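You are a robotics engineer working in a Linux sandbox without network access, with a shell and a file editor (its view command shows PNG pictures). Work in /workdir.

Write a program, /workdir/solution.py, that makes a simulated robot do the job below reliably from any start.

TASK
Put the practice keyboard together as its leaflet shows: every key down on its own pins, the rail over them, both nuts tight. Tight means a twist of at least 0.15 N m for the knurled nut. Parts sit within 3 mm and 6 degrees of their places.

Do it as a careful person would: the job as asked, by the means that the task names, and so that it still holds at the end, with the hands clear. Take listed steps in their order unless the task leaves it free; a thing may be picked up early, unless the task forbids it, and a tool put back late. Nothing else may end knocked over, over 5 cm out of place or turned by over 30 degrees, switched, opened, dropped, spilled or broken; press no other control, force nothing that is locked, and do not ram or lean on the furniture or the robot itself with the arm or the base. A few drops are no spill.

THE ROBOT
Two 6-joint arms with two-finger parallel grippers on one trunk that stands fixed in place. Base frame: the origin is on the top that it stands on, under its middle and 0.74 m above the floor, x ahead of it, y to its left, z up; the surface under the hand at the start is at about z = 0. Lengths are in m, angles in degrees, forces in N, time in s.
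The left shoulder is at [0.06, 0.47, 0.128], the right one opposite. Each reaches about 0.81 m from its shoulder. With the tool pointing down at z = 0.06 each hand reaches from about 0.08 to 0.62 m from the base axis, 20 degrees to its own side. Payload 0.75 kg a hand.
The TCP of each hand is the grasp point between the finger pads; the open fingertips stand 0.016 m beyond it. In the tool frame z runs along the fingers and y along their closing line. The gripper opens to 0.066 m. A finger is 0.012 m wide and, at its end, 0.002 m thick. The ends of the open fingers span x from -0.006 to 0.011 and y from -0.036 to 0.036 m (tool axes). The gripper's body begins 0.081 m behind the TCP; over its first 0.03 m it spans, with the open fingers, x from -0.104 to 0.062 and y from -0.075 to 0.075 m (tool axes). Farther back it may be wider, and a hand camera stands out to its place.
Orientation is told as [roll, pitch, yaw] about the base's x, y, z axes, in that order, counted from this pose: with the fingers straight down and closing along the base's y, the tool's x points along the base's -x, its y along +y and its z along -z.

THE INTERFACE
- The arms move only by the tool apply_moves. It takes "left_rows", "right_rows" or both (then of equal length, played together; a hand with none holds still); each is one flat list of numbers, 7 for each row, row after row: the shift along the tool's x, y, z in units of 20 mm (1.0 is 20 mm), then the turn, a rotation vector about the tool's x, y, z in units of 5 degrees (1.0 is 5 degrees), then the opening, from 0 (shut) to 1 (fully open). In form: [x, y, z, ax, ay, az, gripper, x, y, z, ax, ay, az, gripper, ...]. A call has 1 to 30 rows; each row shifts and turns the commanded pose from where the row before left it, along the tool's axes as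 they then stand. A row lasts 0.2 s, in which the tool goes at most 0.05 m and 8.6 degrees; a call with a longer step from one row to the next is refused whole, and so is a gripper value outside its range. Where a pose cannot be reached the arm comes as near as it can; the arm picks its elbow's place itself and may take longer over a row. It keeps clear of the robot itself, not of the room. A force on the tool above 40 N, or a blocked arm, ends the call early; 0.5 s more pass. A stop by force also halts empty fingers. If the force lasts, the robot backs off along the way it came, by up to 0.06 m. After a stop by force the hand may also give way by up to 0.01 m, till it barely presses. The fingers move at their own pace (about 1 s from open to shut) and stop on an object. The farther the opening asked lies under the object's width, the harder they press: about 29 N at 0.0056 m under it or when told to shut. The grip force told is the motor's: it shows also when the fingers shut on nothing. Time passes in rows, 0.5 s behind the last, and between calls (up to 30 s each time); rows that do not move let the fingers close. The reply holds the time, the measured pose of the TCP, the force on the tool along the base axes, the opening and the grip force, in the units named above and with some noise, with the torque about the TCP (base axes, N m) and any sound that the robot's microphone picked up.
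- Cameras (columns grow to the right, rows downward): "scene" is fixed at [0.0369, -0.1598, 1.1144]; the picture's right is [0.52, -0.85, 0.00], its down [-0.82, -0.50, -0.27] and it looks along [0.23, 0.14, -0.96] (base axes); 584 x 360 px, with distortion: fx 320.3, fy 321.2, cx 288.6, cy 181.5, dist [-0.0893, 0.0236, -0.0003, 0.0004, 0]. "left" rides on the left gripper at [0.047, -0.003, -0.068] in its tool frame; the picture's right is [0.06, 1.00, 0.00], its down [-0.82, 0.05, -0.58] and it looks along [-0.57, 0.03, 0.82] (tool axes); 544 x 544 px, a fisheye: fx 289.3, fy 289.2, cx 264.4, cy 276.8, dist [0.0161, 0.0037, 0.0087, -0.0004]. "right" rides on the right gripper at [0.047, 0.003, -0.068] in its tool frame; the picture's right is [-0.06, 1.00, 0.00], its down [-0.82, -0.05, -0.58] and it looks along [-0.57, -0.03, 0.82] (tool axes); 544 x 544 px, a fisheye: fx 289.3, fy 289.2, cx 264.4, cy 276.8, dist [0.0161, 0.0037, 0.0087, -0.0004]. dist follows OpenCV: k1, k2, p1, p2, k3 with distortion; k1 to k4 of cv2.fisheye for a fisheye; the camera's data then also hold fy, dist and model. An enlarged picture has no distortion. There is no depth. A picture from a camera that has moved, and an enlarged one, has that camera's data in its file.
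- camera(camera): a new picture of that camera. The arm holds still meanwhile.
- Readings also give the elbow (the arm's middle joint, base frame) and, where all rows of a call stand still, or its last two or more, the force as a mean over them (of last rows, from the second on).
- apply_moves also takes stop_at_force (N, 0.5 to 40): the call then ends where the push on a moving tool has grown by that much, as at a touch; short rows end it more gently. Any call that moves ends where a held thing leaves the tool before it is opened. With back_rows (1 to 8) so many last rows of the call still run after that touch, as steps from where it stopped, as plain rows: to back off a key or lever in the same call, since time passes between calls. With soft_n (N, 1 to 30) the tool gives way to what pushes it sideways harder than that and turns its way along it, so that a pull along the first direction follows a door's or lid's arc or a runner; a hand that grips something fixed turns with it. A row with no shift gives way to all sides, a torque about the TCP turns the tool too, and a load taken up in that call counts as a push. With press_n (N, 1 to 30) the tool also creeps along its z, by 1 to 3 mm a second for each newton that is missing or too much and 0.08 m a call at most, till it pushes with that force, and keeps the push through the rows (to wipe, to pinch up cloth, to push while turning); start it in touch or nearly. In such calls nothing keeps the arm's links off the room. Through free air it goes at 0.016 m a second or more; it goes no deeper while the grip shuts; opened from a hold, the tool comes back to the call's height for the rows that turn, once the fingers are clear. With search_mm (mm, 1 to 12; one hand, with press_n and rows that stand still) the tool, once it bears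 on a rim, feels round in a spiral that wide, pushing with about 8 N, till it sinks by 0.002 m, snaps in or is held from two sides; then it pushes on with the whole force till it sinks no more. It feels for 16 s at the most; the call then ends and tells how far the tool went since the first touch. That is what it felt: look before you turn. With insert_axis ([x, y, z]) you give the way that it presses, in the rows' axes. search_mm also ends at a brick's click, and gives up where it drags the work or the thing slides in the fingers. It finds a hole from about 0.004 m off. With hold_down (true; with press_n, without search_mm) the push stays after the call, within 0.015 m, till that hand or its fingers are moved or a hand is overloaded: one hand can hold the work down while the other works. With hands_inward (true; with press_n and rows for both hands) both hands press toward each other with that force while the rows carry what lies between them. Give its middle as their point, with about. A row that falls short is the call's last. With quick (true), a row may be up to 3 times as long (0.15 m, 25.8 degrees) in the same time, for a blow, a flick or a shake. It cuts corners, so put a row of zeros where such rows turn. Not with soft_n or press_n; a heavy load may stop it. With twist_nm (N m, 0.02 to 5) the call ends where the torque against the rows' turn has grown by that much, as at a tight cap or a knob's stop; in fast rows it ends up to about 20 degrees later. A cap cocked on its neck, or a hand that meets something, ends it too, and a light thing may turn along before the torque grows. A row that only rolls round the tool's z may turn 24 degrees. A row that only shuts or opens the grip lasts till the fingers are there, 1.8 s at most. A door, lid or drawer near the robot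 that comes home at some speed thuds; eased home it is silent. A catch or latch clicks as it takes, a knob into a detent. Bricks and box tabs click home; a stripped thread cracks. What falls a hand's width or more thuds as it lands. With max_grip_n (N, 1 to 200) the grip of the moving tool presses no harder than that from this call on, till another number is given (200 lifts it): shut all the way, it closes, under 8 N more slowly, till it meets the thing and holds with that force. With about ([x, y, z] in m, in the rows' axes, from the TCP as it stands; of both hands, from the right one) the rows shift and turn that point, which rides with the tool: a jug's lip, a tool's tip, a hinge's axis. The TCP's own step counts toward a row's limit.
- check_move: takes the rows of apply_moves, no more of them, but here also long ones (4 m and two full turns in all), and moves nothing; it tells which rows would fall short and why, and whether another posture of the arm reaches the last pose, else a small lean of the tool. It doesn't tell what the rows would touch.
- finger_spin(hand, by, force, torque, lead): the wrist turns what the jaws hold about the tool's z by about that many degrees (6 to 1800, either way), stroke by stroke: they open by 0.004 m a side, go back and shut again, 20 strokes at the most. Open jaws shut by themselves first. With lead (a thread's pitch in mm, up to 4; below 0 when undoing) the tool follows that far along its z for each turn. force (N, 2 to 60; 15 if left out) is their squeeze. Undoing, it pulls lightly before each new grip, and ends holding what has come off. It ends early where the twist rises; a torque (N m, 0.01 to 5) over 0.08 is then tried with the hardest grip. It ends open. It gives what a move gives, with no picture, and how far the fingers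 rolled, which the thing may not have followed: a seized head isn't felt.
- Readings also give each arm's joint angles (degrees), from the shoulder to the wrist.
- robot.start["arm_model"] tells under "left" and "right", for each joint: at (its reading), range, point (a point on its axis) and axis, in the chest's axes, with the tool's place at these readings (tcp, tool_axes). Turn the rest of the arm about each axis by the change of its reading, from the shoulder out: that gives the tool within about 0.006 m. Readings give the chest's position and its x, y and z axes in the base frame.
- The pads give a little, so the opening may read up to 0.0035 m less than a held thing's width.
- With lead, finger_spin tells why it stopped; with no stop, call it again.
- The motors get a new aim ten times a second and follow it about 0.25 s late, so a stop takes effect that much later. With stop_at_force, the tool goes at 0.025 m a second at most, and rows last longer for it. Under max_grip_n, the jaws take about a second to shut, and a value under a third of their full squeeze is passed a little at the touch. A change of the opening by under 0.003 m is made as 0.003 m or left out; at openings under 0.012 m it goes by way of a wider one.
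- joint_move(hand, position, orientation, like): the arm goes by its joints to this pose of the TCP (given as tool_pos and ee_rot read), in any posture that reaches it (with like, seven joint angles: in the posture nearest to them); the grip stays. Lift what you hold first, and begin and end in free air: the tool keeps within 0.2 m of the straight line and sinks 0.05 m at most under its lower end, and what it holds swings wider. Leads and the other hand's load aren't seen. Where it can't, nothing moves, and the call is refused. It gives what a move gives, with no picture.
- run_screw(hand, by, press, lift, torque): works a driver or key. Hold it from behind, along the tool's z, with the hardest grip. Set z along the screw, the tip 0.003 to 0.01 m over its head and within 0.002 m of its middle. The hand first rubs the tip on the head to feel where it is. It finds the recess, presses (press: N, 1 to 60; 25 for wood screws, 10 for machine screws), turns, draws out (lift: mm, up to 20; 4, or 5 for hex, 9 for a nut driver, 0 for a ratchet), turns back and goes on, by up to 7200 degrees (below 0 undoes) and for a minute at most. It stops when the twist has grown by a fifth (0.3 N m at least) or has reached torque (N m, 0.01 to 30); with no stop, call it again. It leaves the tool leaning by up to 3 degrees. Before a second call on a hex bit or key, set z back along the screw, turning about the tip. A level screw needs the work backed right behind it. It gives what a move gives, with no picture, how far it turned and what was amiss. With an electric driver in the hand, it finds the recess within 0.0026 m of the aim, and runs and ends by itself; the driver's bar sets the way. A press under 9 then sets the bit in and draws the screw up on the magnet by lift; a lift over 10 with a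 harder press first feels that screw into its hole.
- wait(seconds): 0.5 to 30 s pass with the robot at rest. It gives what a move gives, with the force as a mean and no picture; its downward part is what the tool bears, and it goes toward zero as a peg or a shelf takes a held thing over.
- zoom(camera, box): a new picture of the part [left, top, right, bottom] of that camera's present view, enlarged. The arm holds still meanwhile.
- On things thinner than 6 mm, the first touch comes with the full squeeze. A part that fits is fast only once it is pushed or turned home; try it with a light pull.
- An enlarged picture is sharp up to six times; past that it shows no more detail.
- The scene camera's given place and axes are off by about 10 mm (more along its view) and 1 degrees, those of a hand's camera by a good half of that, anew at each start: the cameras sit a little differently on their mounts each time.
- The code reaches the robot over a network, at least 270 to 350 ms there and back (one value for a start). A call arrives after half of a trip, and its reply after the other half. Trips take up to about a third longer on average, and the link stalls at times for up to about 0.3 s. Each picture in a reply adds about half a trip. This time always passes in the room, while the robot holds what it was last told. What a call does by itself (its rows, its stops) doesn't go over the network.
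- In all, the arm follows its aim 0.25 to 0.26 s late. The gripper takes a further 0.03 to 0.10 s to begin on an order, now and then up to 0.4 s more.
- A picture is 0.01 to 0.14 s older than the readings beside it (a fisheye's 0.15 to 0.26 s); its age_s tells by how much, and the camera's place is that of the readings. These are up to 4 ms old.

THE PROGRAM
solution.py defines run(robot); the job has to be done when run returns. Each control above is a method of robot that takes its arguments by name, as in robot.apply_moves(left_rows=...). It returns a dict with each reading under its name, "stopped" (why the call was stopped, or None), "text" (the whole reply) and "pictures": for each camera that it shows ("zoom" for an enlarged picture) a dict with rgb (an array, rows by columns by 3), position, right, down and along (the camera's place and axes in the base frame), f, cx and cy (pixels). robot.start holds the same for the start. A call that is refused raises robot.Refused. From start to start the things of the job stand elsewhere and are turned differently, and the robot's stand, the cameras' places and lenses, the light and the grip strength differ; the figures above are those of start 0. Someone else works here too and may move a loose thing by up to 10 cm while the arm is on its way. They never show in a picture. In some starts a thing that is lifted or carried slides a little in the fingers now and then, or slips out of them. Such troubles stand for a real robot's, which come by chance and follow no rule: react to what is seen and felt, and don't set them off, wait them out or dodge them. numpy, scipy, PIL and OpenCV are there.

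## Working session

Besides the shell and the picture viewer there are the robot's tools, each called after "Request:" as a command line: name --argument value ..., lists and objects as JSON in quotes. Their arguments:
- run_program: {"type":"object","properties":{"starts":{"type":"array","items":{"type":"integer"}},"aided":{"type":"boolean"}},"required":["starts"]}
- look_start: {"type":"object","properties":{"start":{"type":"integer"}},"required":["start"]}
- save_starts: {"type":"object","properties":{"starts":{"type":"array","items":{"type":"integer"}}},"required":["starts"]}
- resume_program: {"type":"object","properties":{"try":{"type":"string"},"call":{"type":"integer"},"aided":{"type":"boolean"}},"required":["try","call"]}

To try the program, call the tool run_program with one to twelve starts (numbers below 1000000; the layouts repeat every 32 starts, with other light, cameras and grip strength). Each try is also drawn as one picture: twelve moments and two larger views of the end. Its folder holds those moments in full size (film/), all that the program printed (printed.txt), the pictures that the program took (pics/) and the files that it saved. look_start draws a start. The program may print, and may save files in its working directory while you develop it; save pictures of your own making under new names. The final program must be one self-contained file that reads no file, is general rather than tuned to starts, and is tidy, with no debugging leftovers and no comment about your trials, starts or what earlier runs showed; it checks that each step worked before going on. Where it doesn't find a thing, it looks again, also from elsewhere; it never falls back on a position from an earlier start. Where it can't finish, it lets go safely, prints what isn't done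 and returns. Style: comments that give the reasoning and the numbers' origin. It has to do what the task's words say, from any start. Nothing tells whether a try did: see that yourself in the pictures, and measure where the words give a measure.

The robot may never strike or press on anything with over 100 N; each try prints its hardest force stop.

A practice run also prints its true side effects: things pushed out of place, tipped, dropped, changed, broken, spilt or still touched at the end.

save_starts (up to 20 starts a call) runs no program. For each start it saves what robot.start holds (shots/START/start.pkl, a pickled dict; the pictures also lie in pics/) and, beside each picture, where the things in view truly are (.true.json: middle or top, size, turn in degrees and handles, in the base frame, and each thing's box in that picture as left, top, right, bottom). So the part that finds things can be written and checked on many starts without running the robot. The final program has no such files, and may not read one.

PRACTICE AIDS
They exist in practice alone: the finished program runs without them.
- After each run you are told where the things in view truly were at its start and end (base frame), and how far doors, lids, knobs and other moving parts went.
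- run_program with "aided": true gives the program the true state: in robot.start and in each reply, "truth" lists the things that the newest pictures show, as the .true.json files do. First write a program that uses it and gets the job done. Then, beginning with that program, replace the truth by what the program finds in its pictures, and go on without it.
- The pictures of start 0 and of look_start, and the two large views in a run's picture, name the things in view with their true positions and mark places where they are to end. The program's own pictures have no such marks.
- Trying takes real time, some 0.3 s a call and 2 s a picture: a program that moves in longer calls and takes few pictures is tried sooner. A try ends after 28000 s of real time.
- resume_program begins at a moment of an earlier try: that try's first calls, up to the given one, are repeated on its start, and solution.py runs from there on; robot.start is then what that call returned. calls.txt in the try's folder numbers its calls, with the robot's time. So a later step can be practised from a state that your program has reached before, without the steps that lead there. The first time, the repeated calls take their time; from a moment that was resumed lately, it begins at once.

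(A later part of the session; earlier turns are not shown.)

Request:
run_program --starts '[32,33,34,36,38,42,43,50,55,60,61,62]' --aided true

```text
start 32: the program ran to its end; ended at 1955 s after 865 calls; force stops 0; side effects: none; picture: runs/019_start32/film.png
truly, at the start (base frame, m): key bed middle [0.305, -0.025, 0.038], turned -99.0 degrees; red dot key middle [0.324, -0.293, 0.009], turned 94.0 degrees; sharp key middle [0.318, 0.201, 0.014], turned -89.0 degrees; orange dot key middle [0.319, 0.385, 0.009], turned -90.0 degrees; sharp key middle [0.268, -0.243, 0.014], turned -87.0 degrees; yellow dot key middle [0.308, 0.327, 0.009], turned -101.0 degrees; green dot key middle [0.299, -0.454, 0.009], turned -93.0 degrees; sharp key middle [0.354, -0.505, 0.014], turned 100.0 degrees; teal dot key middle [0.333, 0.15, 0.009], turned -87.0 degrees; sharp key middle [0.4, 0.461, 0.014], turned -106.0 degrees; blue dot key middle [0.32, -0.193, 0.009], turned -90.0 degrees; sharp key middle [0.354, -0.339, 0.014], turned -87.0 degrees; purple dot key middle [0.28, -0.387, 0.009], turned -84.0 degrees; pink dot key middle [0.292, 0.255, 0.009], turned -82.0 degrees; key stop rail middle [0.475, 0.265, 0.006], turned -90.0 degrees; knurled nut middle [0.571, -0.351, 0.007], turned 68.0 degrees
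truly, at the end (base frame, m): key bed middle [0.297, -0.028, 0.038], turned -99.0 degrees; red dot key middle [0.313, 0.052, 0.033], turned -98.0 degrees; sharp key middle [0.334, 0.012, 0.038], turned -98.0 degrees; orange dot key middle [0.31, 0.029, 0.033], turned -98.0 degrees; sharp key middle [0.327, -0.03, 0.038], turned -99.0 degrees; yellow dot key middle [0.306, 0.006, 0.033], turned -99.0 degrees; green dot key middle [0.303, -0.018, 0.033], turned -99.0 degrees; sharp key middle [0.32, -0.083, 0.038], turned -98.0 degrees; teal dot key middle [0.298, -0.041, 0.033], turned -99.0 degrees; sharp key middle [0.338, 0.039, 0.038], turned -99.0 degrees; blue dot key middle [0.296, -0.064, 0.033], turned -98.0 degrees; sharp key middle [0.324, -0.056, 0.038], turned -98.0 degrees; purple dot key middle [0.293, -0.087, 0.033], turned -98.0 degrees; pink dot key middle [0.29, -0.11, 0.033], turned -98.0 degrees; key stop rail middle [0.328, -0.032, 0.055], turned -98.0 degrees; knurled nut middle [0.312, -0.14, 0.068], turned -108.0 degrees
The keyboard is together and both nuts are tight. @ 183
cpu 137

start 33: the program ran to its end; ended at 602 s after 230 calls; force stops 0; side effects: none; picture: runs/019_start33/film.png
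truly, at the start (base frame, m): key bed middle [0.243, -0.01, 0.038], turned -179.0 degrees; red dot key middle [0.301, -0.297, 0.009], turned -86.0 degrees; sharp key middle [0.304, 0.205, 0.014], turned -84.0 degrees; orange dot key middle [0.284, 0.391, 0.009], turned -85.0 degrees; sharp key middle [0.35, -0.217, 0.014], turned -87.0 degrees; yellow dot key middle [0.3, 0.473, 0.009], turned 85.0 degrees; green dot key middle [0.299, -0.456, 0.009], turned -91.0 degrees; sharp key middle [0.441, -0.514, 0.014], turned 94.0 degrees; teal dot key middle [0.32, 0.143, 0.009], turned -90.0 degrees; sharp key middle [0.346, 0.325, 0.014], turned -72.0 degrees; blue dot key middle [0.304, -0.167, 0.009], turned -94.0 degrees; sharp key middle [0.469, -0.255, 0.014], turned 1.0 degrees; purple dot key middle [0.411, -0.395, 0.009], turned -91.0 degrees; pink dot key middle [0.241, 0.26, 0.009], turned -86.0 degrees; key stop rail middle [0.453, 0.303, 0.006], turned -89.0 degrees; knurled nut middle [0.468, -0.041, 0.007], turned -78.0 degrees
truly, at the end (base frame, m): key bed middle [0.243, -0.01, 0.038], turned -179.0 degrees; red dot key middle [0.326, -0.013, 0.033], turned -179.0 degrees; sharp key middle [0.304, 0.205, 0.014], turned -84.0 degrees; orange dot key middle [0.301, -0.012, 0.033], turned -179.0 degrees; sharp key middle [0.35, -0.217, 0.014], turned -87.0 degrees; yellow dot key middle [0.08, 0.022, 0.009], turned 4.0 degrees; green dot key middle [0.299, -0.456, 0.009], turned -91.0 degrees; sharp key middle [0.441, -0.514, 0.014], turned 94.0 degrees; teal dot key middle [0.319, 0.143, 0.009], turned -90.0 degrees; sharp key middle [0.346, 0.325, 0.014], turned -72.0 degrees; blue dot key middle [0.304, -0.167, 0.009], turned -94.0 degrees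; sharp key middle [0.469, -0.255, 0.014], turned 1.0 degrees; purple dot key middle [0.411, -0.395, 0.009], turned -91.0 degrees; pink dot key middle [0.241, 0.26, 0.009], turned -86.0 degrees; key stop rail middle [0.453, 0.303, 0.006], turned -89.0 degrees; knurled nut middle [0.468, -0.041, 0.007], turned -78.0 degrees
yellow: it does not go on @ 56
yellow: it is not where it was @ 61
yellow: it is not where it was @ 65
yellow: row 1 steps farther than a row can; nothing moved @ 65
yellow: row 1 steps farther than a row can; nothing moved @ 68
yellow: row 1 steps farther than a row can; nothing moved @ 68
yellow: row 1 steps farther than a row can; nothing moved @ 68
Stopped: too many tries. Not done: yellow, green, teal, blue, purple, pink, sharp, sharp, sharp, sharp, sharp, rail, nut, nut @ 68
While taking the hands away: row 1 steps farther than a row can; nothing moved @ 68
While taking the hands away: row 2 steps farther than a row can; nothing moved @ 68
While taking the hands away: row 2 steps farther than a row can; nothing moved @ 68
cpu 110

start 34: the program ran to its end; ended at 1810 s after 744 calls; force stops 0; side effects: none; picture: runs/019_start34/film.png
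truly, at the start (base frame, m): key bed middle [0.317, -0.204, 0.038], turned -89.0 degrees; red dot key middle [0.314, -0.487, 0.009], turned -86.0 degrees; sharp key middle [0.339, -0.007, 0.014], turned -92.0 degrees; orange dot key middle [0.423, 0.245, 0.009], turned -112.0 degrees; sharp key middle [0.321, -0.415, 0.014], turned -84.0 degrees; yellow dot key middle [0.253, 0.089, 0.009], turned -86.0 degrees; green dot key middle [0.342, -0.645, 0.009], turned -91.0 degrees; sharp key middle [0.387, -0.697, 0.014], turned -83.0 degrees; teal dot key middle [0.317, -0.048, 0.009], turned -93.0 degrees; sharp key middle [0.461, 0.114, 0.014], turned -99.0 degrees; blue dot key middle [0.282, -0.372, 0.009], turned -90.0 degrees; sharp key middle [0.323, -0.533, 0.014], turned -93.0 degrees; purple dot key middle [0.256, -0.588, 0.009], turned -84.0 degrees; pink dot key middle [0.302, 0.034, 0.009], turned -91.0 degrees; key stop rail middle [0.571, 0.038, 0.006], turned 11.0 degrees; knurled nut middle [0.471, -0.554, 0.007], turned -155.0 degrees
truly, at the end (base frame, m): key bed middle [0.317, -0.203, 0.038], turned -89.0 degrees; red dot key middle [0.32, -0.12, 0.033], turned -89.0 degrees; sharp key middle [0.344, -0.158, 0.038], turned -89.0 degrees; orange dot key middle [0.32, -0.144, 0.033], turned -89.0 degrees; sharp key middle [0.345, -0.13, 0.038], turned -89.0 degrees; yellow dot key middle [0.319, -0.168, 0.033], turned -89.0 degrees; green dot key middle [0.321, -0.191, 0.033], turned -89.0 degrees; sharp key middle [0.346, -0.226, 0.038], turned -89.0 degrees; teal dot key middle [0.321, -0.215, 0.033], turned -89.0 degrees; sharp key middle [0.346, -0.253, 0.038], turned -89.0 degrees; blue dot key middle [0.321, -0.238, 0.033], turned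 -89.0 degrees; sharp key middle [0.346, -0.199, 0.038], turned -88.0 degrees; purple dot key middle [0.321, -0.262, 0.033], turned -89.0 degrees; pink dot key middle [0.321, -0.285, 0.033], turned -89.0 degrees; knurled nut middle [0.265, 0.005, 0.007], turned 127.0 degrees; mill drawer middle [0.275, 0.47, 0.02], turned -90.0 degrees
rail: the hand did not get to it @ 137
nut: the bed is not to be made out @ 169
nut: the bed is not to be made out @ 173
nut: it is not where it was @ 187
nut: the fingers closed to 27 mm @ 208
nut: the fingers closed to 30 mm @ 213
nut: it is not where it was @ 217
nut: it is not where it was @ 221
Stopped: too many tries. Not done: nut @ 221
cpu 159

start 36: the program ran to its end; ended at 1647 s after 720 calls; force stops 0; side effects: none; picture: runs/019_start36/film.png
truly, at the start (base frame, m): key bed middle [0.313, -0.02, 0.038], turned -92.0 degrees; red dot key middle [0.32, -0.278, 0.009], turned -90.0 degrees; sharp key middle [0.363, 0.197, 0.014], turned -90.0 degrees; orange dot key middle [0.344, 0.424, 0.009], turned 93.0 degrees; sharp key middle [0.331, -0.239, 0.014], turned -88.0 degrees; yellow dot key middle [0.311, 0.291, 0.009], turned -89.0 degrees; green dot key middle [0.33, -0.441, 0.009], turned -86.0 degrees; sharp key middle [0.36, -0.488, 0.014], turned -93.0 degrees; teal dot key middle [0.233, 0.156, 0.009], turned -88.0 degrees; sharp key middle [0.32, 0.343, 0.014], turned -94.0 degrees; blue dot key middle [0.274, -0.195, 0.009], turned -85.0 degrees; sharp key middle [0.39, -0.326, 0.014], turned -95.0 degrees; purple dot key middle [0.304, -0.384, 0.009], turned -97.0 degrees; pink dot key middle [0.295, 0.239, 0.009], turned -88.0 degrees; key stop rail middle [0.56, 0.31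, 0.006], turned -134.0 degrees; knurled nut middle [0.479, -0.199, 0.007], turned 2.0 degrees
truly, at the end (base frame, m): key bed middle [0.307, -0.017, 0.038], turned -90.0 degrees; red dot key middle [0.311, 0.066, 0.033], turned -90.0 degrees; sharp key middle [0.335, 0.028, 0.038], turned -90.0 degrees; orange dot key middle [0.31, 0.042, 0.033], turned -90.0 degrees; sharp key middle [0.335, -0.04, 0.038], turned -90.0 degrees; yellow dot key middle [0.309, 0.018, 0.033], turned -90.0 degrees; green dot key middle [0.311, -0.005, 0.033], turned -90.0 degrees; sharp key middle [0.336, -0.067, 0.038], turned -90.0 degrees; teal dot key middle [0.309, -0.028, 0.033], turned -90.0 degrees; sharp key middle [0.336, 0.056, 0.038], turned -90.0 degrees; blue dot key middle [0.31, -0.052, 0.033], turned -90.0 degrees; sharp key middle [0.336, -0.014, 0.038], turned -90.0 degrees; purple dot key middle [0.31, -0.076, 0.033], turned -90.0 degrees; pink dot key middle [0.309, -0.099, 0.033], turned -90.0 degrees; key stop rail middle [0.339, -0.018, 0.055], turned 90.0 degrees; knurled nut middle [0.338, -0.125, 0.068], turned 28.0 degrees
The keyboard is together and both nuts are tight. @ 169
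cpu 129

start 38: the program ran to its end; ended at 1353 s after 484 calls; force stops 1, the hardest at 52 N; side effects: none; picture: runs/019_start38/film.png
truly, at the start (base frame, m): key bed middle [0.302, -0.147, 0.038], turned -86.0 degrees; red dot key middle [0.272, -0.398, 0.009], turned -93.0 degrees; sharp key middle [0.266, 0.109, 0.014], turned -91.0 degrees; orange dot key middle [0.148, 0.296, 0.009], turned -50.0 degrees; sharp key middle [0.327, -0.358, 0.014], turned -90.0 degrees; yellow dot key middle [0.311, 0.19, 0.009], turned -92.0 degrees; green dot key middle [0.32, -0.54, 0.009], turned -90.0 degrees; sharp key middle [0.326, -0.595, 0.014], turned -86.0 degrees; teal dot key middle [0.31, 0.047, 0.009], turned 91.0 degrees; sharp key middle [0.373, 0.281, 0.014], turned -71.0 degrees; blue dot key middle [0.278, -0.304, 0.009], turned -89.0 degrees; sharp key middle [0.319, -0.437, 0.014], turned -89.0 degrees; purple dot key middle [0.291, -0.494, 0.009], turned -89.0 degrees; pink dot key middle [0.307, 0.147, 0.009], turned -90.0 degrees; key stop rail middle [0.557, 0.262, 0.006], turned -80.0 degrees; knurled nut middle [0.465, -0.178, 0.007], turned -65.0 degrees
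truly, at the end (base frame, m): key bed middle [0.302, -0.147, 0.038], turned -86.0 degrees; red dot key middle [0.299, -0.065, 0.033], turned -86.0 degrees; sharp key middle [0.263, 0.111, 0.014], turned -92.0 degrees; orange dot key middle [0.3, -0.088, 0.033], turned -86.0 degrees; sharp key middle [0.327, -0.358, 0.014], turned -90.0 degrees; yellow dot key middle [0.302, -0.112, 0.033], turned -86.0 degrees; green dot key middle [0.304, -0.135, 0.033], turned -86.0 degrees; sharp key middle [0.326, -0.595, 0.014], turned -86.0 degrees; teal dot key middle [0.305, -0.159, 0.033], turned -86.0 degrees; sharp key middle [0.373, 0.281, 0.014], turned -71.0 degrees; blue dot key middle [0.307, -0.182, 0.033], turned -86.0 degrees; sharp key middle [0.319, -0.437, 0.014], turned -89.0 degrees; purple dot key middle [0.308, -0.205, 0.033], turned -85.0 degrees; pink dot key middle [0.281, 0.021, 0.009], turned -77.0 degrees; key stop rail middle [0.557, 0.262, 0.006], turned -80.0 degrees; knurled nut middle [0.465, -0.178, 0.007], turned -65.0 degrees
red: stopped in row 5 (right hand): the force on the tool passed its limit at 52 N (the readings are from afte @ 32
green: stopped in row 3 (right hand): the held thing left the tool; the commanded pose is now the measured one @ 67
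pink: stopped in row 20 (left hand): the held thing left the tool; the commanded pose is now the measured one @ 101
pink: the fingers closed to 15 mm @ 106
pink: the fingers closed to 15 mm @ 111
pink: the fingers closed to 16 mm @ 116
pink: the fingers closed to 16 mm @ 121
pink: it is not where it was @ 133
pink: the other hand does not see it @ 141
Stopped: too many tries. Not done: pink, sharp, sharp, sharp, sharp, sharp, rail, nut, nut @ 141
cpu 240

start 42: the program ran to its end; ended at 1804 s after 731 calls; force stops 0; side effects: none; picture: runs/019_start42/film.png
truly, at the start (base frame, m): key bed middle [0.272, -0.031, 0.038], turned -177.0 degrees; red dot key middle [0.319, -0.303, 0.009], turned -96.0 degrees; sharp key middle [0.375, 0.185, 0.014], turned -82.0 degrees; orange dot key middle [0.378, 0.459, 0.009], turned -93.0 degrees; sharp key middle [0.291, -0.255, 0.014], turned -89.0 degrees; yellow dot key middle [0.285, 0.274, 0.009], turned -92.0 degrees; green dot key middle [0.292, -0.432, 0.009], turned -91.0 degrees; sharp key middle [0.321, -0.487, 0.014], turned -95.0 degrees; teal dot key middle [0.364, 0.137, 0.009], turned -91.0 degrees; sharp key middle [0.542, 0.379, 0.014], turned -172.0 degrees; blue dot key middle [0.295, -0.2, 0.009], turned -94.0 degrees; sharp key middle [0.562, -0.422, 0.014], turned -166.0 degrees; purple dot key middle [0.295, -0.378, 0.009], turned 83.0 degrees; pink dot key middle [0.303, 0.233, 0.009], turned -90.0 degrees; key stop rail middle [0.355, 0.387, 0.006], turned -5.0 degrees; knurled nut middle [0.589, -0.255, 0.007], turned -148.0 degrees
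truly, at the end (base frame, m): key bed middle [0.269, -0.037, 0.038], turned -179.0 degrees; red dot key middle [0.351, -0.039, 0.033], turned -179.0 degrees; sharp key middle [0.273, -0.065, 0.038], turned -179.0 degrees; orange dot key middle [0.327, -0.039, 0.033], turned -179.0 degrees; sharp key middle [0.342, -0.063, 0.038], turned -179.0 degrees; yellow dot key middle [0.304, -0.04, 0.033], turned -179.0 degrees; green dot key middle [0.28, -0.041, 0.033], turned -179.0 degrees; sharp key middle [0.313, -0.064, 0.038], turned -179.0 degrees; teal dot key middle [0.257, -0.041, 0.033], turned -179.0 degrees; sharp key middle [0.218, -0.065, 0.038], turned -179.0 degrees; blue dot key middle [0.234, -0.04, 0.033], turned -179.0 degrees; sharp key middle [0.246, -0.065, 0.038], turned -179.0 degrees; purple dot key middle [0.21, -0.042, 0.033], turned -179.0 degrees; pink dot key middle [0.186, -0.041, 0.036], turned -178.0 degrees; key stop rail middle [0.27, -0.069, 0.055], turned -179.0 degrees; knurled nut middle [0.161, -0.07, 0.068], turned 76.0 degrees
The keyboard is together and both nuts are tight. @ 172
cpu 135

start 43: the program ran to its end; ended at 1722 s after 750 calls; force stops 0; side effects: none; picture: runs/019_start43/film.png
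truly, at the start (base frame, m): key bed middle [0.3, -0.233, 0.038], turned -3.0 degrees; red dot key middle [0.305, -0.488, 0.009], turned -86.0 degrees; sharp key middle [0.331, -0.01, 0.014], turned -92.0 degrees; orange dot key middle [0.292, 0.196, 0.009], turned 84.0 degrees; sharp key middle [0.345, -0.442, 0.014], turned -90.0 degrees; yellow dot key middle [0.3, 0.083, 0.009], turned -90.0 degrees; green dot key middle [0.254, -0.638, 0.009], turned -89.0 degrees; sharp key middle [0.378, -0.688, 0.014], turned -102.0 degrees; teal dot key middle [0.299, -0.053, 0.009], turned -88.0 degrees; sharp key middle [0.454, 0.143, 0.014], turned -92.0 degrees; blue dot key middle [0.324, -0.404, 0.009], turned -93.0 degrees; sharp key middle [0.328, -0.534, 0.014], turned -88.0 degrees; purple dot key middle [0.264, -0.578, 0.009], turned -94.0 degrees; pink dot key middle [0.281, 0.033, 0.009], turned 93.0 degrees; key stop rail middle [0.467, -0.031, 0.006], turned -90.0 degrees; knurled nut middle [0.478, -0.555, 0.007], turned -73.0 degrees
truly, at the end (base frame, m): key bed middle [0.298, -0.238, 0.038], turned -2.0 degrees; red dot key middle [0.216, -0.233, 0.033], turned -2.0 degrees; sharp key middle [0.255, -0.208, 0.038], turned -2.0 degrees; orange dot key middle [0.24, -0.233, 0.033], turned -2.0 degrees; sharp key middle [0.296, -0.209, 0.038], turned -2.0 degrees; yellow dot key middle [0.263, -0.234, 0.033], turned -2.0 degrees; green dot key middle [0.286, -0.234, 0.033], turned -2.0 degrees; sharp key middle [0.322, -0.21, 0.038], turned -1.0 degrees; teal dot key middle [0.31, -0.235, 0.033], turned -2.0 degrees; sharp key middle [0.35, -0.212, 0.038], turned -2.0 degrees; blue dot key middle [0.333, -0.235, 0.033], turned -2.0 degrees; sharp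 key middle [0.226, -0.207, 0.038], turned -2.0 degrees; purple dot key middle [0.357, -0.236, 0.033], turned -2.0 degrees; pink dot key middle [0.38, -0.237, 0.033], turned -1.0 degrees; key stop rail middle [0.3, -0.206, 0.055], turned -2.0 degrees; knurled nut middle [0.191, -0.204, 0.068], turned 142.0 degrees
The keyboard is together and both nuts are tight. @ 180
cpu 141

start 50: the program ran to its end; ended at 2152 s after 940 calls; force stops 1, the hardest at 43 N; side effects: none; picture: runs/019_start50/film.png
truly, at the start (base frame, m): key bed middle [0.286, -0.122, 0.038], turned -89.0 degrees; red dot key middle [0.311, -0.393, 0.009], turned -90.0 degrees; sharp key middle [0.272, 0.083, 0.014], turned -86.0 degrees; orange dot key middle [0.214, 0.337, 0.009], turned -73.0 degrees; sharp key middle [0.269, -0.337, 0.014], turned -96.0 degrees; yellow dot key middle [0.326, 0.222, 0.009], turned -97.0 degrees; green dot key middle [0.289, -0.535, 0.009], turned -89.0 degrees; sharp key middle [0.254, -0.587, 0.014], turned -77.0 degrees; teal dot key middle [0.298, 0.039, 0.009], turned -88.0 degrees; sharp key middle [0.603, 0.176, 0.014], turned 34.0 degrees; blue dot key middle [0.311, -0.288, 0.009], turned -90.0 degrees; sharp key middle [0.277, -0.465, 0.014], turned -62.0 degrees; purple dot key middle [0.522, -0.518, 0.009], turned 35.0 degrees; pink dot key middle [0.293, 0.148, 0.009], turned -79.0 degrees; key stop rail middle [0.477, 0.171, 0.006], turned -91.0 degrees; knurled nut middle [0.571, -0.387, 0.007], turned 102.0 degrees
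truly, at the end (base frame, m): key bed middle [0.284, -0.12, 0.038], turned -88.0 degrees; red dot key middle [0.286, -0.038, 0.033], turned -89.0 degrees; sharp key middle [0.314, -0.142, 0.038], turned -88.0 degrees; orange dot key middle [0.285, -0.062, 0.033], turned -89.0 degrees; sharp key middle [0.31, -0.047, 0.038], turned -88.0 degrees; yellow dot key middle [0.288, -0.085, 0.033], turned -89.0 degrees; green dot key middle [0.287, -0.109, 0.033], turned -89.0 degrees; sharp key middle [0.311, -0.075, 0.038], turned -89.0 degrees; teal dot key middle [0.289, -0.132, 0.033], turned -88.0 degrees; sharp key middle [0.314, -0.17, 0.038], turned -89.0 degrees; blue dot key middle [0.289, -0.156, 0.033], turned -88.0 degrees; sharp key middle [0.313, -0.117, 0.038], turned -89.0 degrees; purple dot key middle [0.29, -0.179, 0.033], turned -88.0 degrees; pink dot key middle [0.29, -0.202, 0.033], turned -88.0 degrees; key stop rail middle [0.316, -0.119, 0.055], turned -88.0 degrees; knurled nut middle [0.312, -0.011, 0.068], turned 75.0 degrees
sharp: stopped in row 9 (left hand): the held thing left the tool; the commanded pose is now the measured one @ 125
nut: stopped in row 6 (right hand): the held thing left the tool; the commanded pose is now the measured one @ 152
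nut: it does not come tight @ 170
nut: it is not where it was @ 206
nut: the hand did not get to it @ 211
nut: the hand did not get to it @ 216
nut: the hand did not get to it @ 221
nut: the hand did not get to it @ 226
nut: stopped in row 6 (left hand): the force on the tool passed its limit at 43 N (the readings are from after @ 231
nut: the hand did not get to it @ 236
Stopped: too many tries. Not done: nut @ 236
cpu 174

start 55: the program ran to its end; ended at 663 s after 204 calls; force stops 1, the hardest at 51 N; side effects: none; picture: runs/019_start55/film.png
truly, at the start (base frame, m): key bed middle [0.298, -0.128, 0.038], turned -99.0 degrees; red dot key middle [0.398, -0.389, 0.009], turned 85.0 degrees; sharp key middle [0.466, 0.008, 0.014], turned -1.0 degrees; orange dot key middle [0.101, 0.268, 0.009], turned -115.0 degrees; sharp key middle [0.371, -0.345, 0.014], turned -90.0 degrees; yellow dot key middle [0.25, 0.179, 0.009], turned -92.0 degrees; green dot key middle [0.352, -0.539, 0.009], turned -89.0 degrees; sharp key middle [0.33, -0.589, 0.014], turned -91.0 degrees; teal dot key middle [0.279, 0.074, 0.009], turned -85.0 degrees; sharp key middle [0.336, 0.287, 0.014], turned -115.0 degrees; blue dot key middle [0.298, -0.306, 0.009], turned -92.0 degrees; sharp key middle [0.332, -0.433, 0.014], turned -87.0 degrees; purple dot key middle [0.321, -0.486, 0.009], turned -95.0 degrees; pink dot key middle [0.344, 0.128, 0.009], turned -87.0 degrees; key stop rail middle [0.565, 0.233, 0.006], turned -98.0 degrees; knurled nut middle [0.471, -0.123, 0.007], turned -169.0 degrees
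truly, at the end (base frame, m): key bed middle [0.298, -0.128, 0.038], turned -99.0 degrees; red dot key middle [0.314, -0.047, 0.033], turned -99.0 degrees; sharp key middle [0.466, 0.008, 0.014], turned -1.0 degrees; orange dot key middle [0.101, 0.268, 0.009], turned -115.0 degrees; sharp key middle [0.371, -0.345, 0.014], turned -90.0 degrees; yellow dot key middle [0.25, 0.179, 0.009], turned -92.0 degrees; green dot key middle [0.352, -0.539, 0.009], turned -89.0 degrees; sharp key middle [0.33, -0.589, 0.014], turned -91.0 degrees; teal dot key middle [0.279, 0.074, 0.009], turned -85.0 degrees; sharp key middle [0.335, 0.283, 0.014], turned -114.0 degrees; blue dot key middle [0.298, -0.306, 0.009], turned -92.0 degrees; sharp key middle [0.332, -0.433, 0.014], turned -87.0 degrees; purple dot key middle [0.321, -0.486, 0.009], turned -95.0 degrees; pink dot key middle [0.344, 0.128, 0.009], turned -87.0 degrees; key stop rail middle [0.565, 0.233, 0.006], turned -98.0 degrees; knurled nut middle [0.471, -0.123, 0.007], turned -169.0 degrees
orange: it is not where it was @ 39
orange: stopped in row 4 (left hand): the force on the tool passed its limit at 51 N (the readings are from af @ 44
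orange: it is not where it was @ 48
orange: it is not where it was @ 53
orange: it is not where it was @ 57
orange: row 18 steps farther than a row can; nothing moved @ 65
orange: row 2 steps farther than a row can; nothing moved @ 66
Stopped: too many tries. Not done: orange, yellow, green, teal, blue, purple, pink, sharp, sharp, sharp, sharp, sharp, rail, nut, nut @ 66
While taking the hands away: row 2 steps farther than a row can; nothing moved @ 66
While taking the hands away: row 2 steps farther than a row can; nothing moved @ 66
While taking the hands away: row 2 steps farther than a row can; nothing moved @ 66
cpu 162

start 60: the program ran to its end; ended at 2331 s after 966 calls; force stops 0; side effects: none; picture: runs/019_start60/film.png
truly, at the start (base frame, m): key bed middle [0.323, -0.017, 0.038], turned -8.0 degrees; red dot key middle [0.272, -0.3, 0.009], turned -82.0 degrees; sharp key middle [0.336, 0.202, 0.014], turned -87.0 degrees; orange dot key middle [0.402, 0.455, 0.009], turned -98.0 degrees; sharp key middle [0.284, -0.245, 0.014], turned 86.0 degrees; yellow dot key middle [0.215, 0.3, 0.009], turned -90.0 degrees; green dot key middle [0.332, -0.435, 0.009], turned -92.0 degrees; sharp key middle [0.322, -0.476, 0.014], turned -88.0 degrees; teal dot key middle [0.306, 0.15, 0.009], turned -88.0 degrees; sharp key middle [0.333, 0.377, 0.014], turned -86.0 degrees; blue dot key middle [0.328, -0.195, 0.009], turned -95.0 degrees; sharp key middle [0.583, -0.354, 0.014], turned -174.0 degrees; purple dot key middle [0.288, -0.373, 0.009], turned -99.0 degrees; pink dot key middle [0.234, 0.248, 0.009], turned -95.0 degrees; key stop rail middle [0.468, 0.257, 0.006], turned -95.0 degrees; knurled nut middle [0.418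, -0.253, 0.007], turned 28.0 degrees
truly, at the end (base frame, m): key bed middle [0.323, -0.021, 0.038], turned -9.0 degrees; red dot key middle [0.242, -0.005, 0.033], turned -10.0 degrees; sharp key middle [0.325, 0.008, 0.038], turned -10.0 degrees; orange dot key middle [0.265, -0.008, 0.033], turned -9.0 degrees; sharp key middle [0.255, 0.018, 0.038], turned -9.0 degrees; yellow dot key middle [0.288, -0.013, 0.033], turned -9.0 degrees; green dot key middle [0.312, -0.017, 0.033], turned -9.0 degrees; sharp key middle [0.284, 0.014, 0.038], turned -10.0 degrees; teal dot key middle [0.335, -0.02, 0.033], turned -9.0 degrees; sharp key middle [0.351, 0.003, 0.038], turned -10.0 degrees; blue dot key middle [0.358, -0.025, 0.033], turned -9.0 degrees; sharp key middle [0.377, -0.001, 0.038], turned -9.0 degrees; purple dot key middle [0.382, -0.027, 0.033], turned -9.0 degrees; pink dot key middle [0.404, -0.031, 0.033], turned -9.0 degrees; key stop rail middle [0.327, 0.009, 0.055], turned 171.0 degrees; knurled nut middle [0.221, 0.027, 0.068], turned -123.0 degrees
pink: it does not go on @ 93
pink: it does not go on @ 109
The keyboard is together and both nuts are tight. @ 213
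cpu 151

start 61: the program ran to its end; ended at 1833 s after 726 calls; force stops 0; side effects: none; picture: runs/019_start61/film.png
truly, at the start (base frame, m): key bed middle [0.247, -0.041, 0.038], turned 89.0 degrees; red dot key middle [0.22, -0.237, 0.009], turned -88.0 degrees; sharp key middle [0.35, 0.198, 0.014], turned -89.0 degrees; orange dot key middle [0.331, 0.433, 0.009], turned -116.0 degrees; sharp key middle [0.577, -0.378, 0.014], turned 72.0 degrees; yellow dot key middle [0.468, -0.015, 0.009], turned 1.0 degrees; green dot key middle [0.309, -0.445, 0.009], turned 91.0 degrees; sharp key middle [0.342, -0.487, 0.014], turned -87.0 degrees; teal dot key middle [0.318, 0.145, 0.009], turned -83.0 degrees; sharp key middle [0.279, 0.336, 0.014], turned -79.0 degrees; blue dot key middle [0.339, -0.192, 0.009], turned -90.0 degrees; sharp key middle [0.221, -0.322, 0.014], turned -80.0 degrees; purple dot key middle [0.294, -0.386, 0.009], turned -80.0 degrees; pink dot key middle [0.302, 0.252, 0.009], turned -95.0 degrees; key stop rail middle [0.482, 0.226, 0.006], turned -87.0 degrees; knurled nut middle [0.415, -0.118, 0.007], turned -21.0 degrees
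truly, at the end (base frame, m): key bed middle [0.245, -0.037, 0.038], turned 88.0 degrees; red dot key middle [0.239, -0.119, 0.033], turned 89.0 degrees; sharp key middle [0.219, 0.014, 0.038], turned 89.0 degrees; orange dot key middle [0.24, -0.096, 0.033], turned 89.0 degrees; sharp key middle [0.216, -0.04, 0.038], turned 89.0 degrees; yellow dot key middle [0.24, -0.072, 0.033], turned 88.0 degrees; green dot key middle [0.242, -0.049, 0.033], turned 88.0 degrees; sharp key middle [0.215, -0.081, 0.038], turned 89.0 degrees; teal dot key middle [0.243, -0.025, 0.033], turned 89.0 degrees; sharp key middle [0.218, -0.013, 0.038], turned 89.0 degrees; blue dot key middle [0.244, -0.002, 0.033], turned 88.0 degrees; sharp key middle [0.214, -0.109, 0.038], turned 89.0 degrees; purple dot key middle [0.244, 0.022, 0.033], turned 88.0 degrees; pink dot key middle [0.245, 0.045, 0.033], turned 88.0 degrees; key stop rail middle [0.213, -0.035, 0.055], turned 88.0 degrees; knurled nut middle [0.21, -0.143, 0.068], turned -173.0 degrees
pink: it does not seem to sit right @ 98
sharp: the hand did not get to it @ 117
The keyboard is together and both nuts are tight. @ 177
cpu 139

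start 62: the program ran to its end; ended at 1297 s after 543 calls; force stops 0; side effects: none; picture: runs/019_start62/film.png
truly, at the start (base frame, m): key bed middle [0.335, -0.224, 0.038], turned -89.0 degrees; red dot key middle [0.338, -0.479, 0.009], turned -91.0 degrees; sharp key middle [0.345, -0.008, 0.014], turned -90.0 degrees; orange dot key middle [0.451, 0.22, 0.009], turned -96.0 degrees; sharp key middle [0.323, -0.439, 0.014], turned -89.0 degrees; yellow dot key middle [0.31, 0.076, 0.009], turned -91.0 degrees; green dot key middle [0.249, -0.628, 0.009], turned -88.0 degrees; sharp key middle [0.318, -0.692, 0.014], turned 91.0 degrees; teal dot key middle [0.3, -0.05, 0.009], turned -94.0 degrees; sharp key middle [0.307, 0.149, 0.014], turned -93.0 degrees; blue dot key middle [0.29, -0.389, 0.009], turned -82.0 degrees; sharp key middle [0.346, -0.538, 0.014], turned -88.0 degrees; purple dot key middle [0.248, -0.58, 0.009], turned -90.0 degrees; pink dot key middle [0.305, 0.03, 0.009], turned -88.0 degrees; key stop rail middle [0.587, 0.076, 0.006], turned -166.0 degrees; knurled nut middle [0.542, -0.578, 0.007], turned 76.0 degrees
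truly, at the end (base frame, m): key bed middle [0.335, -0.224, 0.038], turned -89.0 degrees; red dot key middle [0.337, -0.142, 0.033], turned -89.0 degrees; sharp key middle [0.364, -0.18, 0.038], turned -89.0 degrees; orange dot key middle [0.338, -0.165, 0.033], turned -89.0 degrees; sharp key middle [0.364, -0.221, 0.038], turned -89.0 degrees; yellow dot key middle [0.338, -0.189, 0.033], turned -89.0 degrees; green dot key middle [0.339, -0.212, 0.033], turned -89.0 degrees; sharp key middle [0.364, -0.247, 0.038], turned -89.0 degrees; teal dot key middle [0.337, -0.236, 0.033], turned -89.0 degrees; sharp key middle [0.365, -0.274, 0.038], turned -89.0 degrees; blue dot key middle [0.339, -0.26, 0.033], turned -89.0 degrees; sharp key middle [0.363, -0.151, 0.038], turned -89.0 degrees; purple dot key middle [0.339, -0.283, 0.033], turned -89.0 degrees; pink dot key middle [0.339, -0.307, 0.033], turned -89.0 degrees; key stop rail middle [0.591, 0.064, 0.006], turned -167.0 degrees; knurled nut middle [0.542, -0.578, 0.007], turned 76.0 degrees
rail: the fingers closed to 0 mm @ 131
rail: the hand did not get to it @ 136
rail: the hand did not get to it @ 141
rail: the hand did not get to it @ 146
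rail: the hand did not get to it @ 151
rail: the hand did not get to it @ 156
rail: the hand did not get to it @ 161
Stopped: too many tries. Not done: rail, nut, nut @ 161
cpu 139
```

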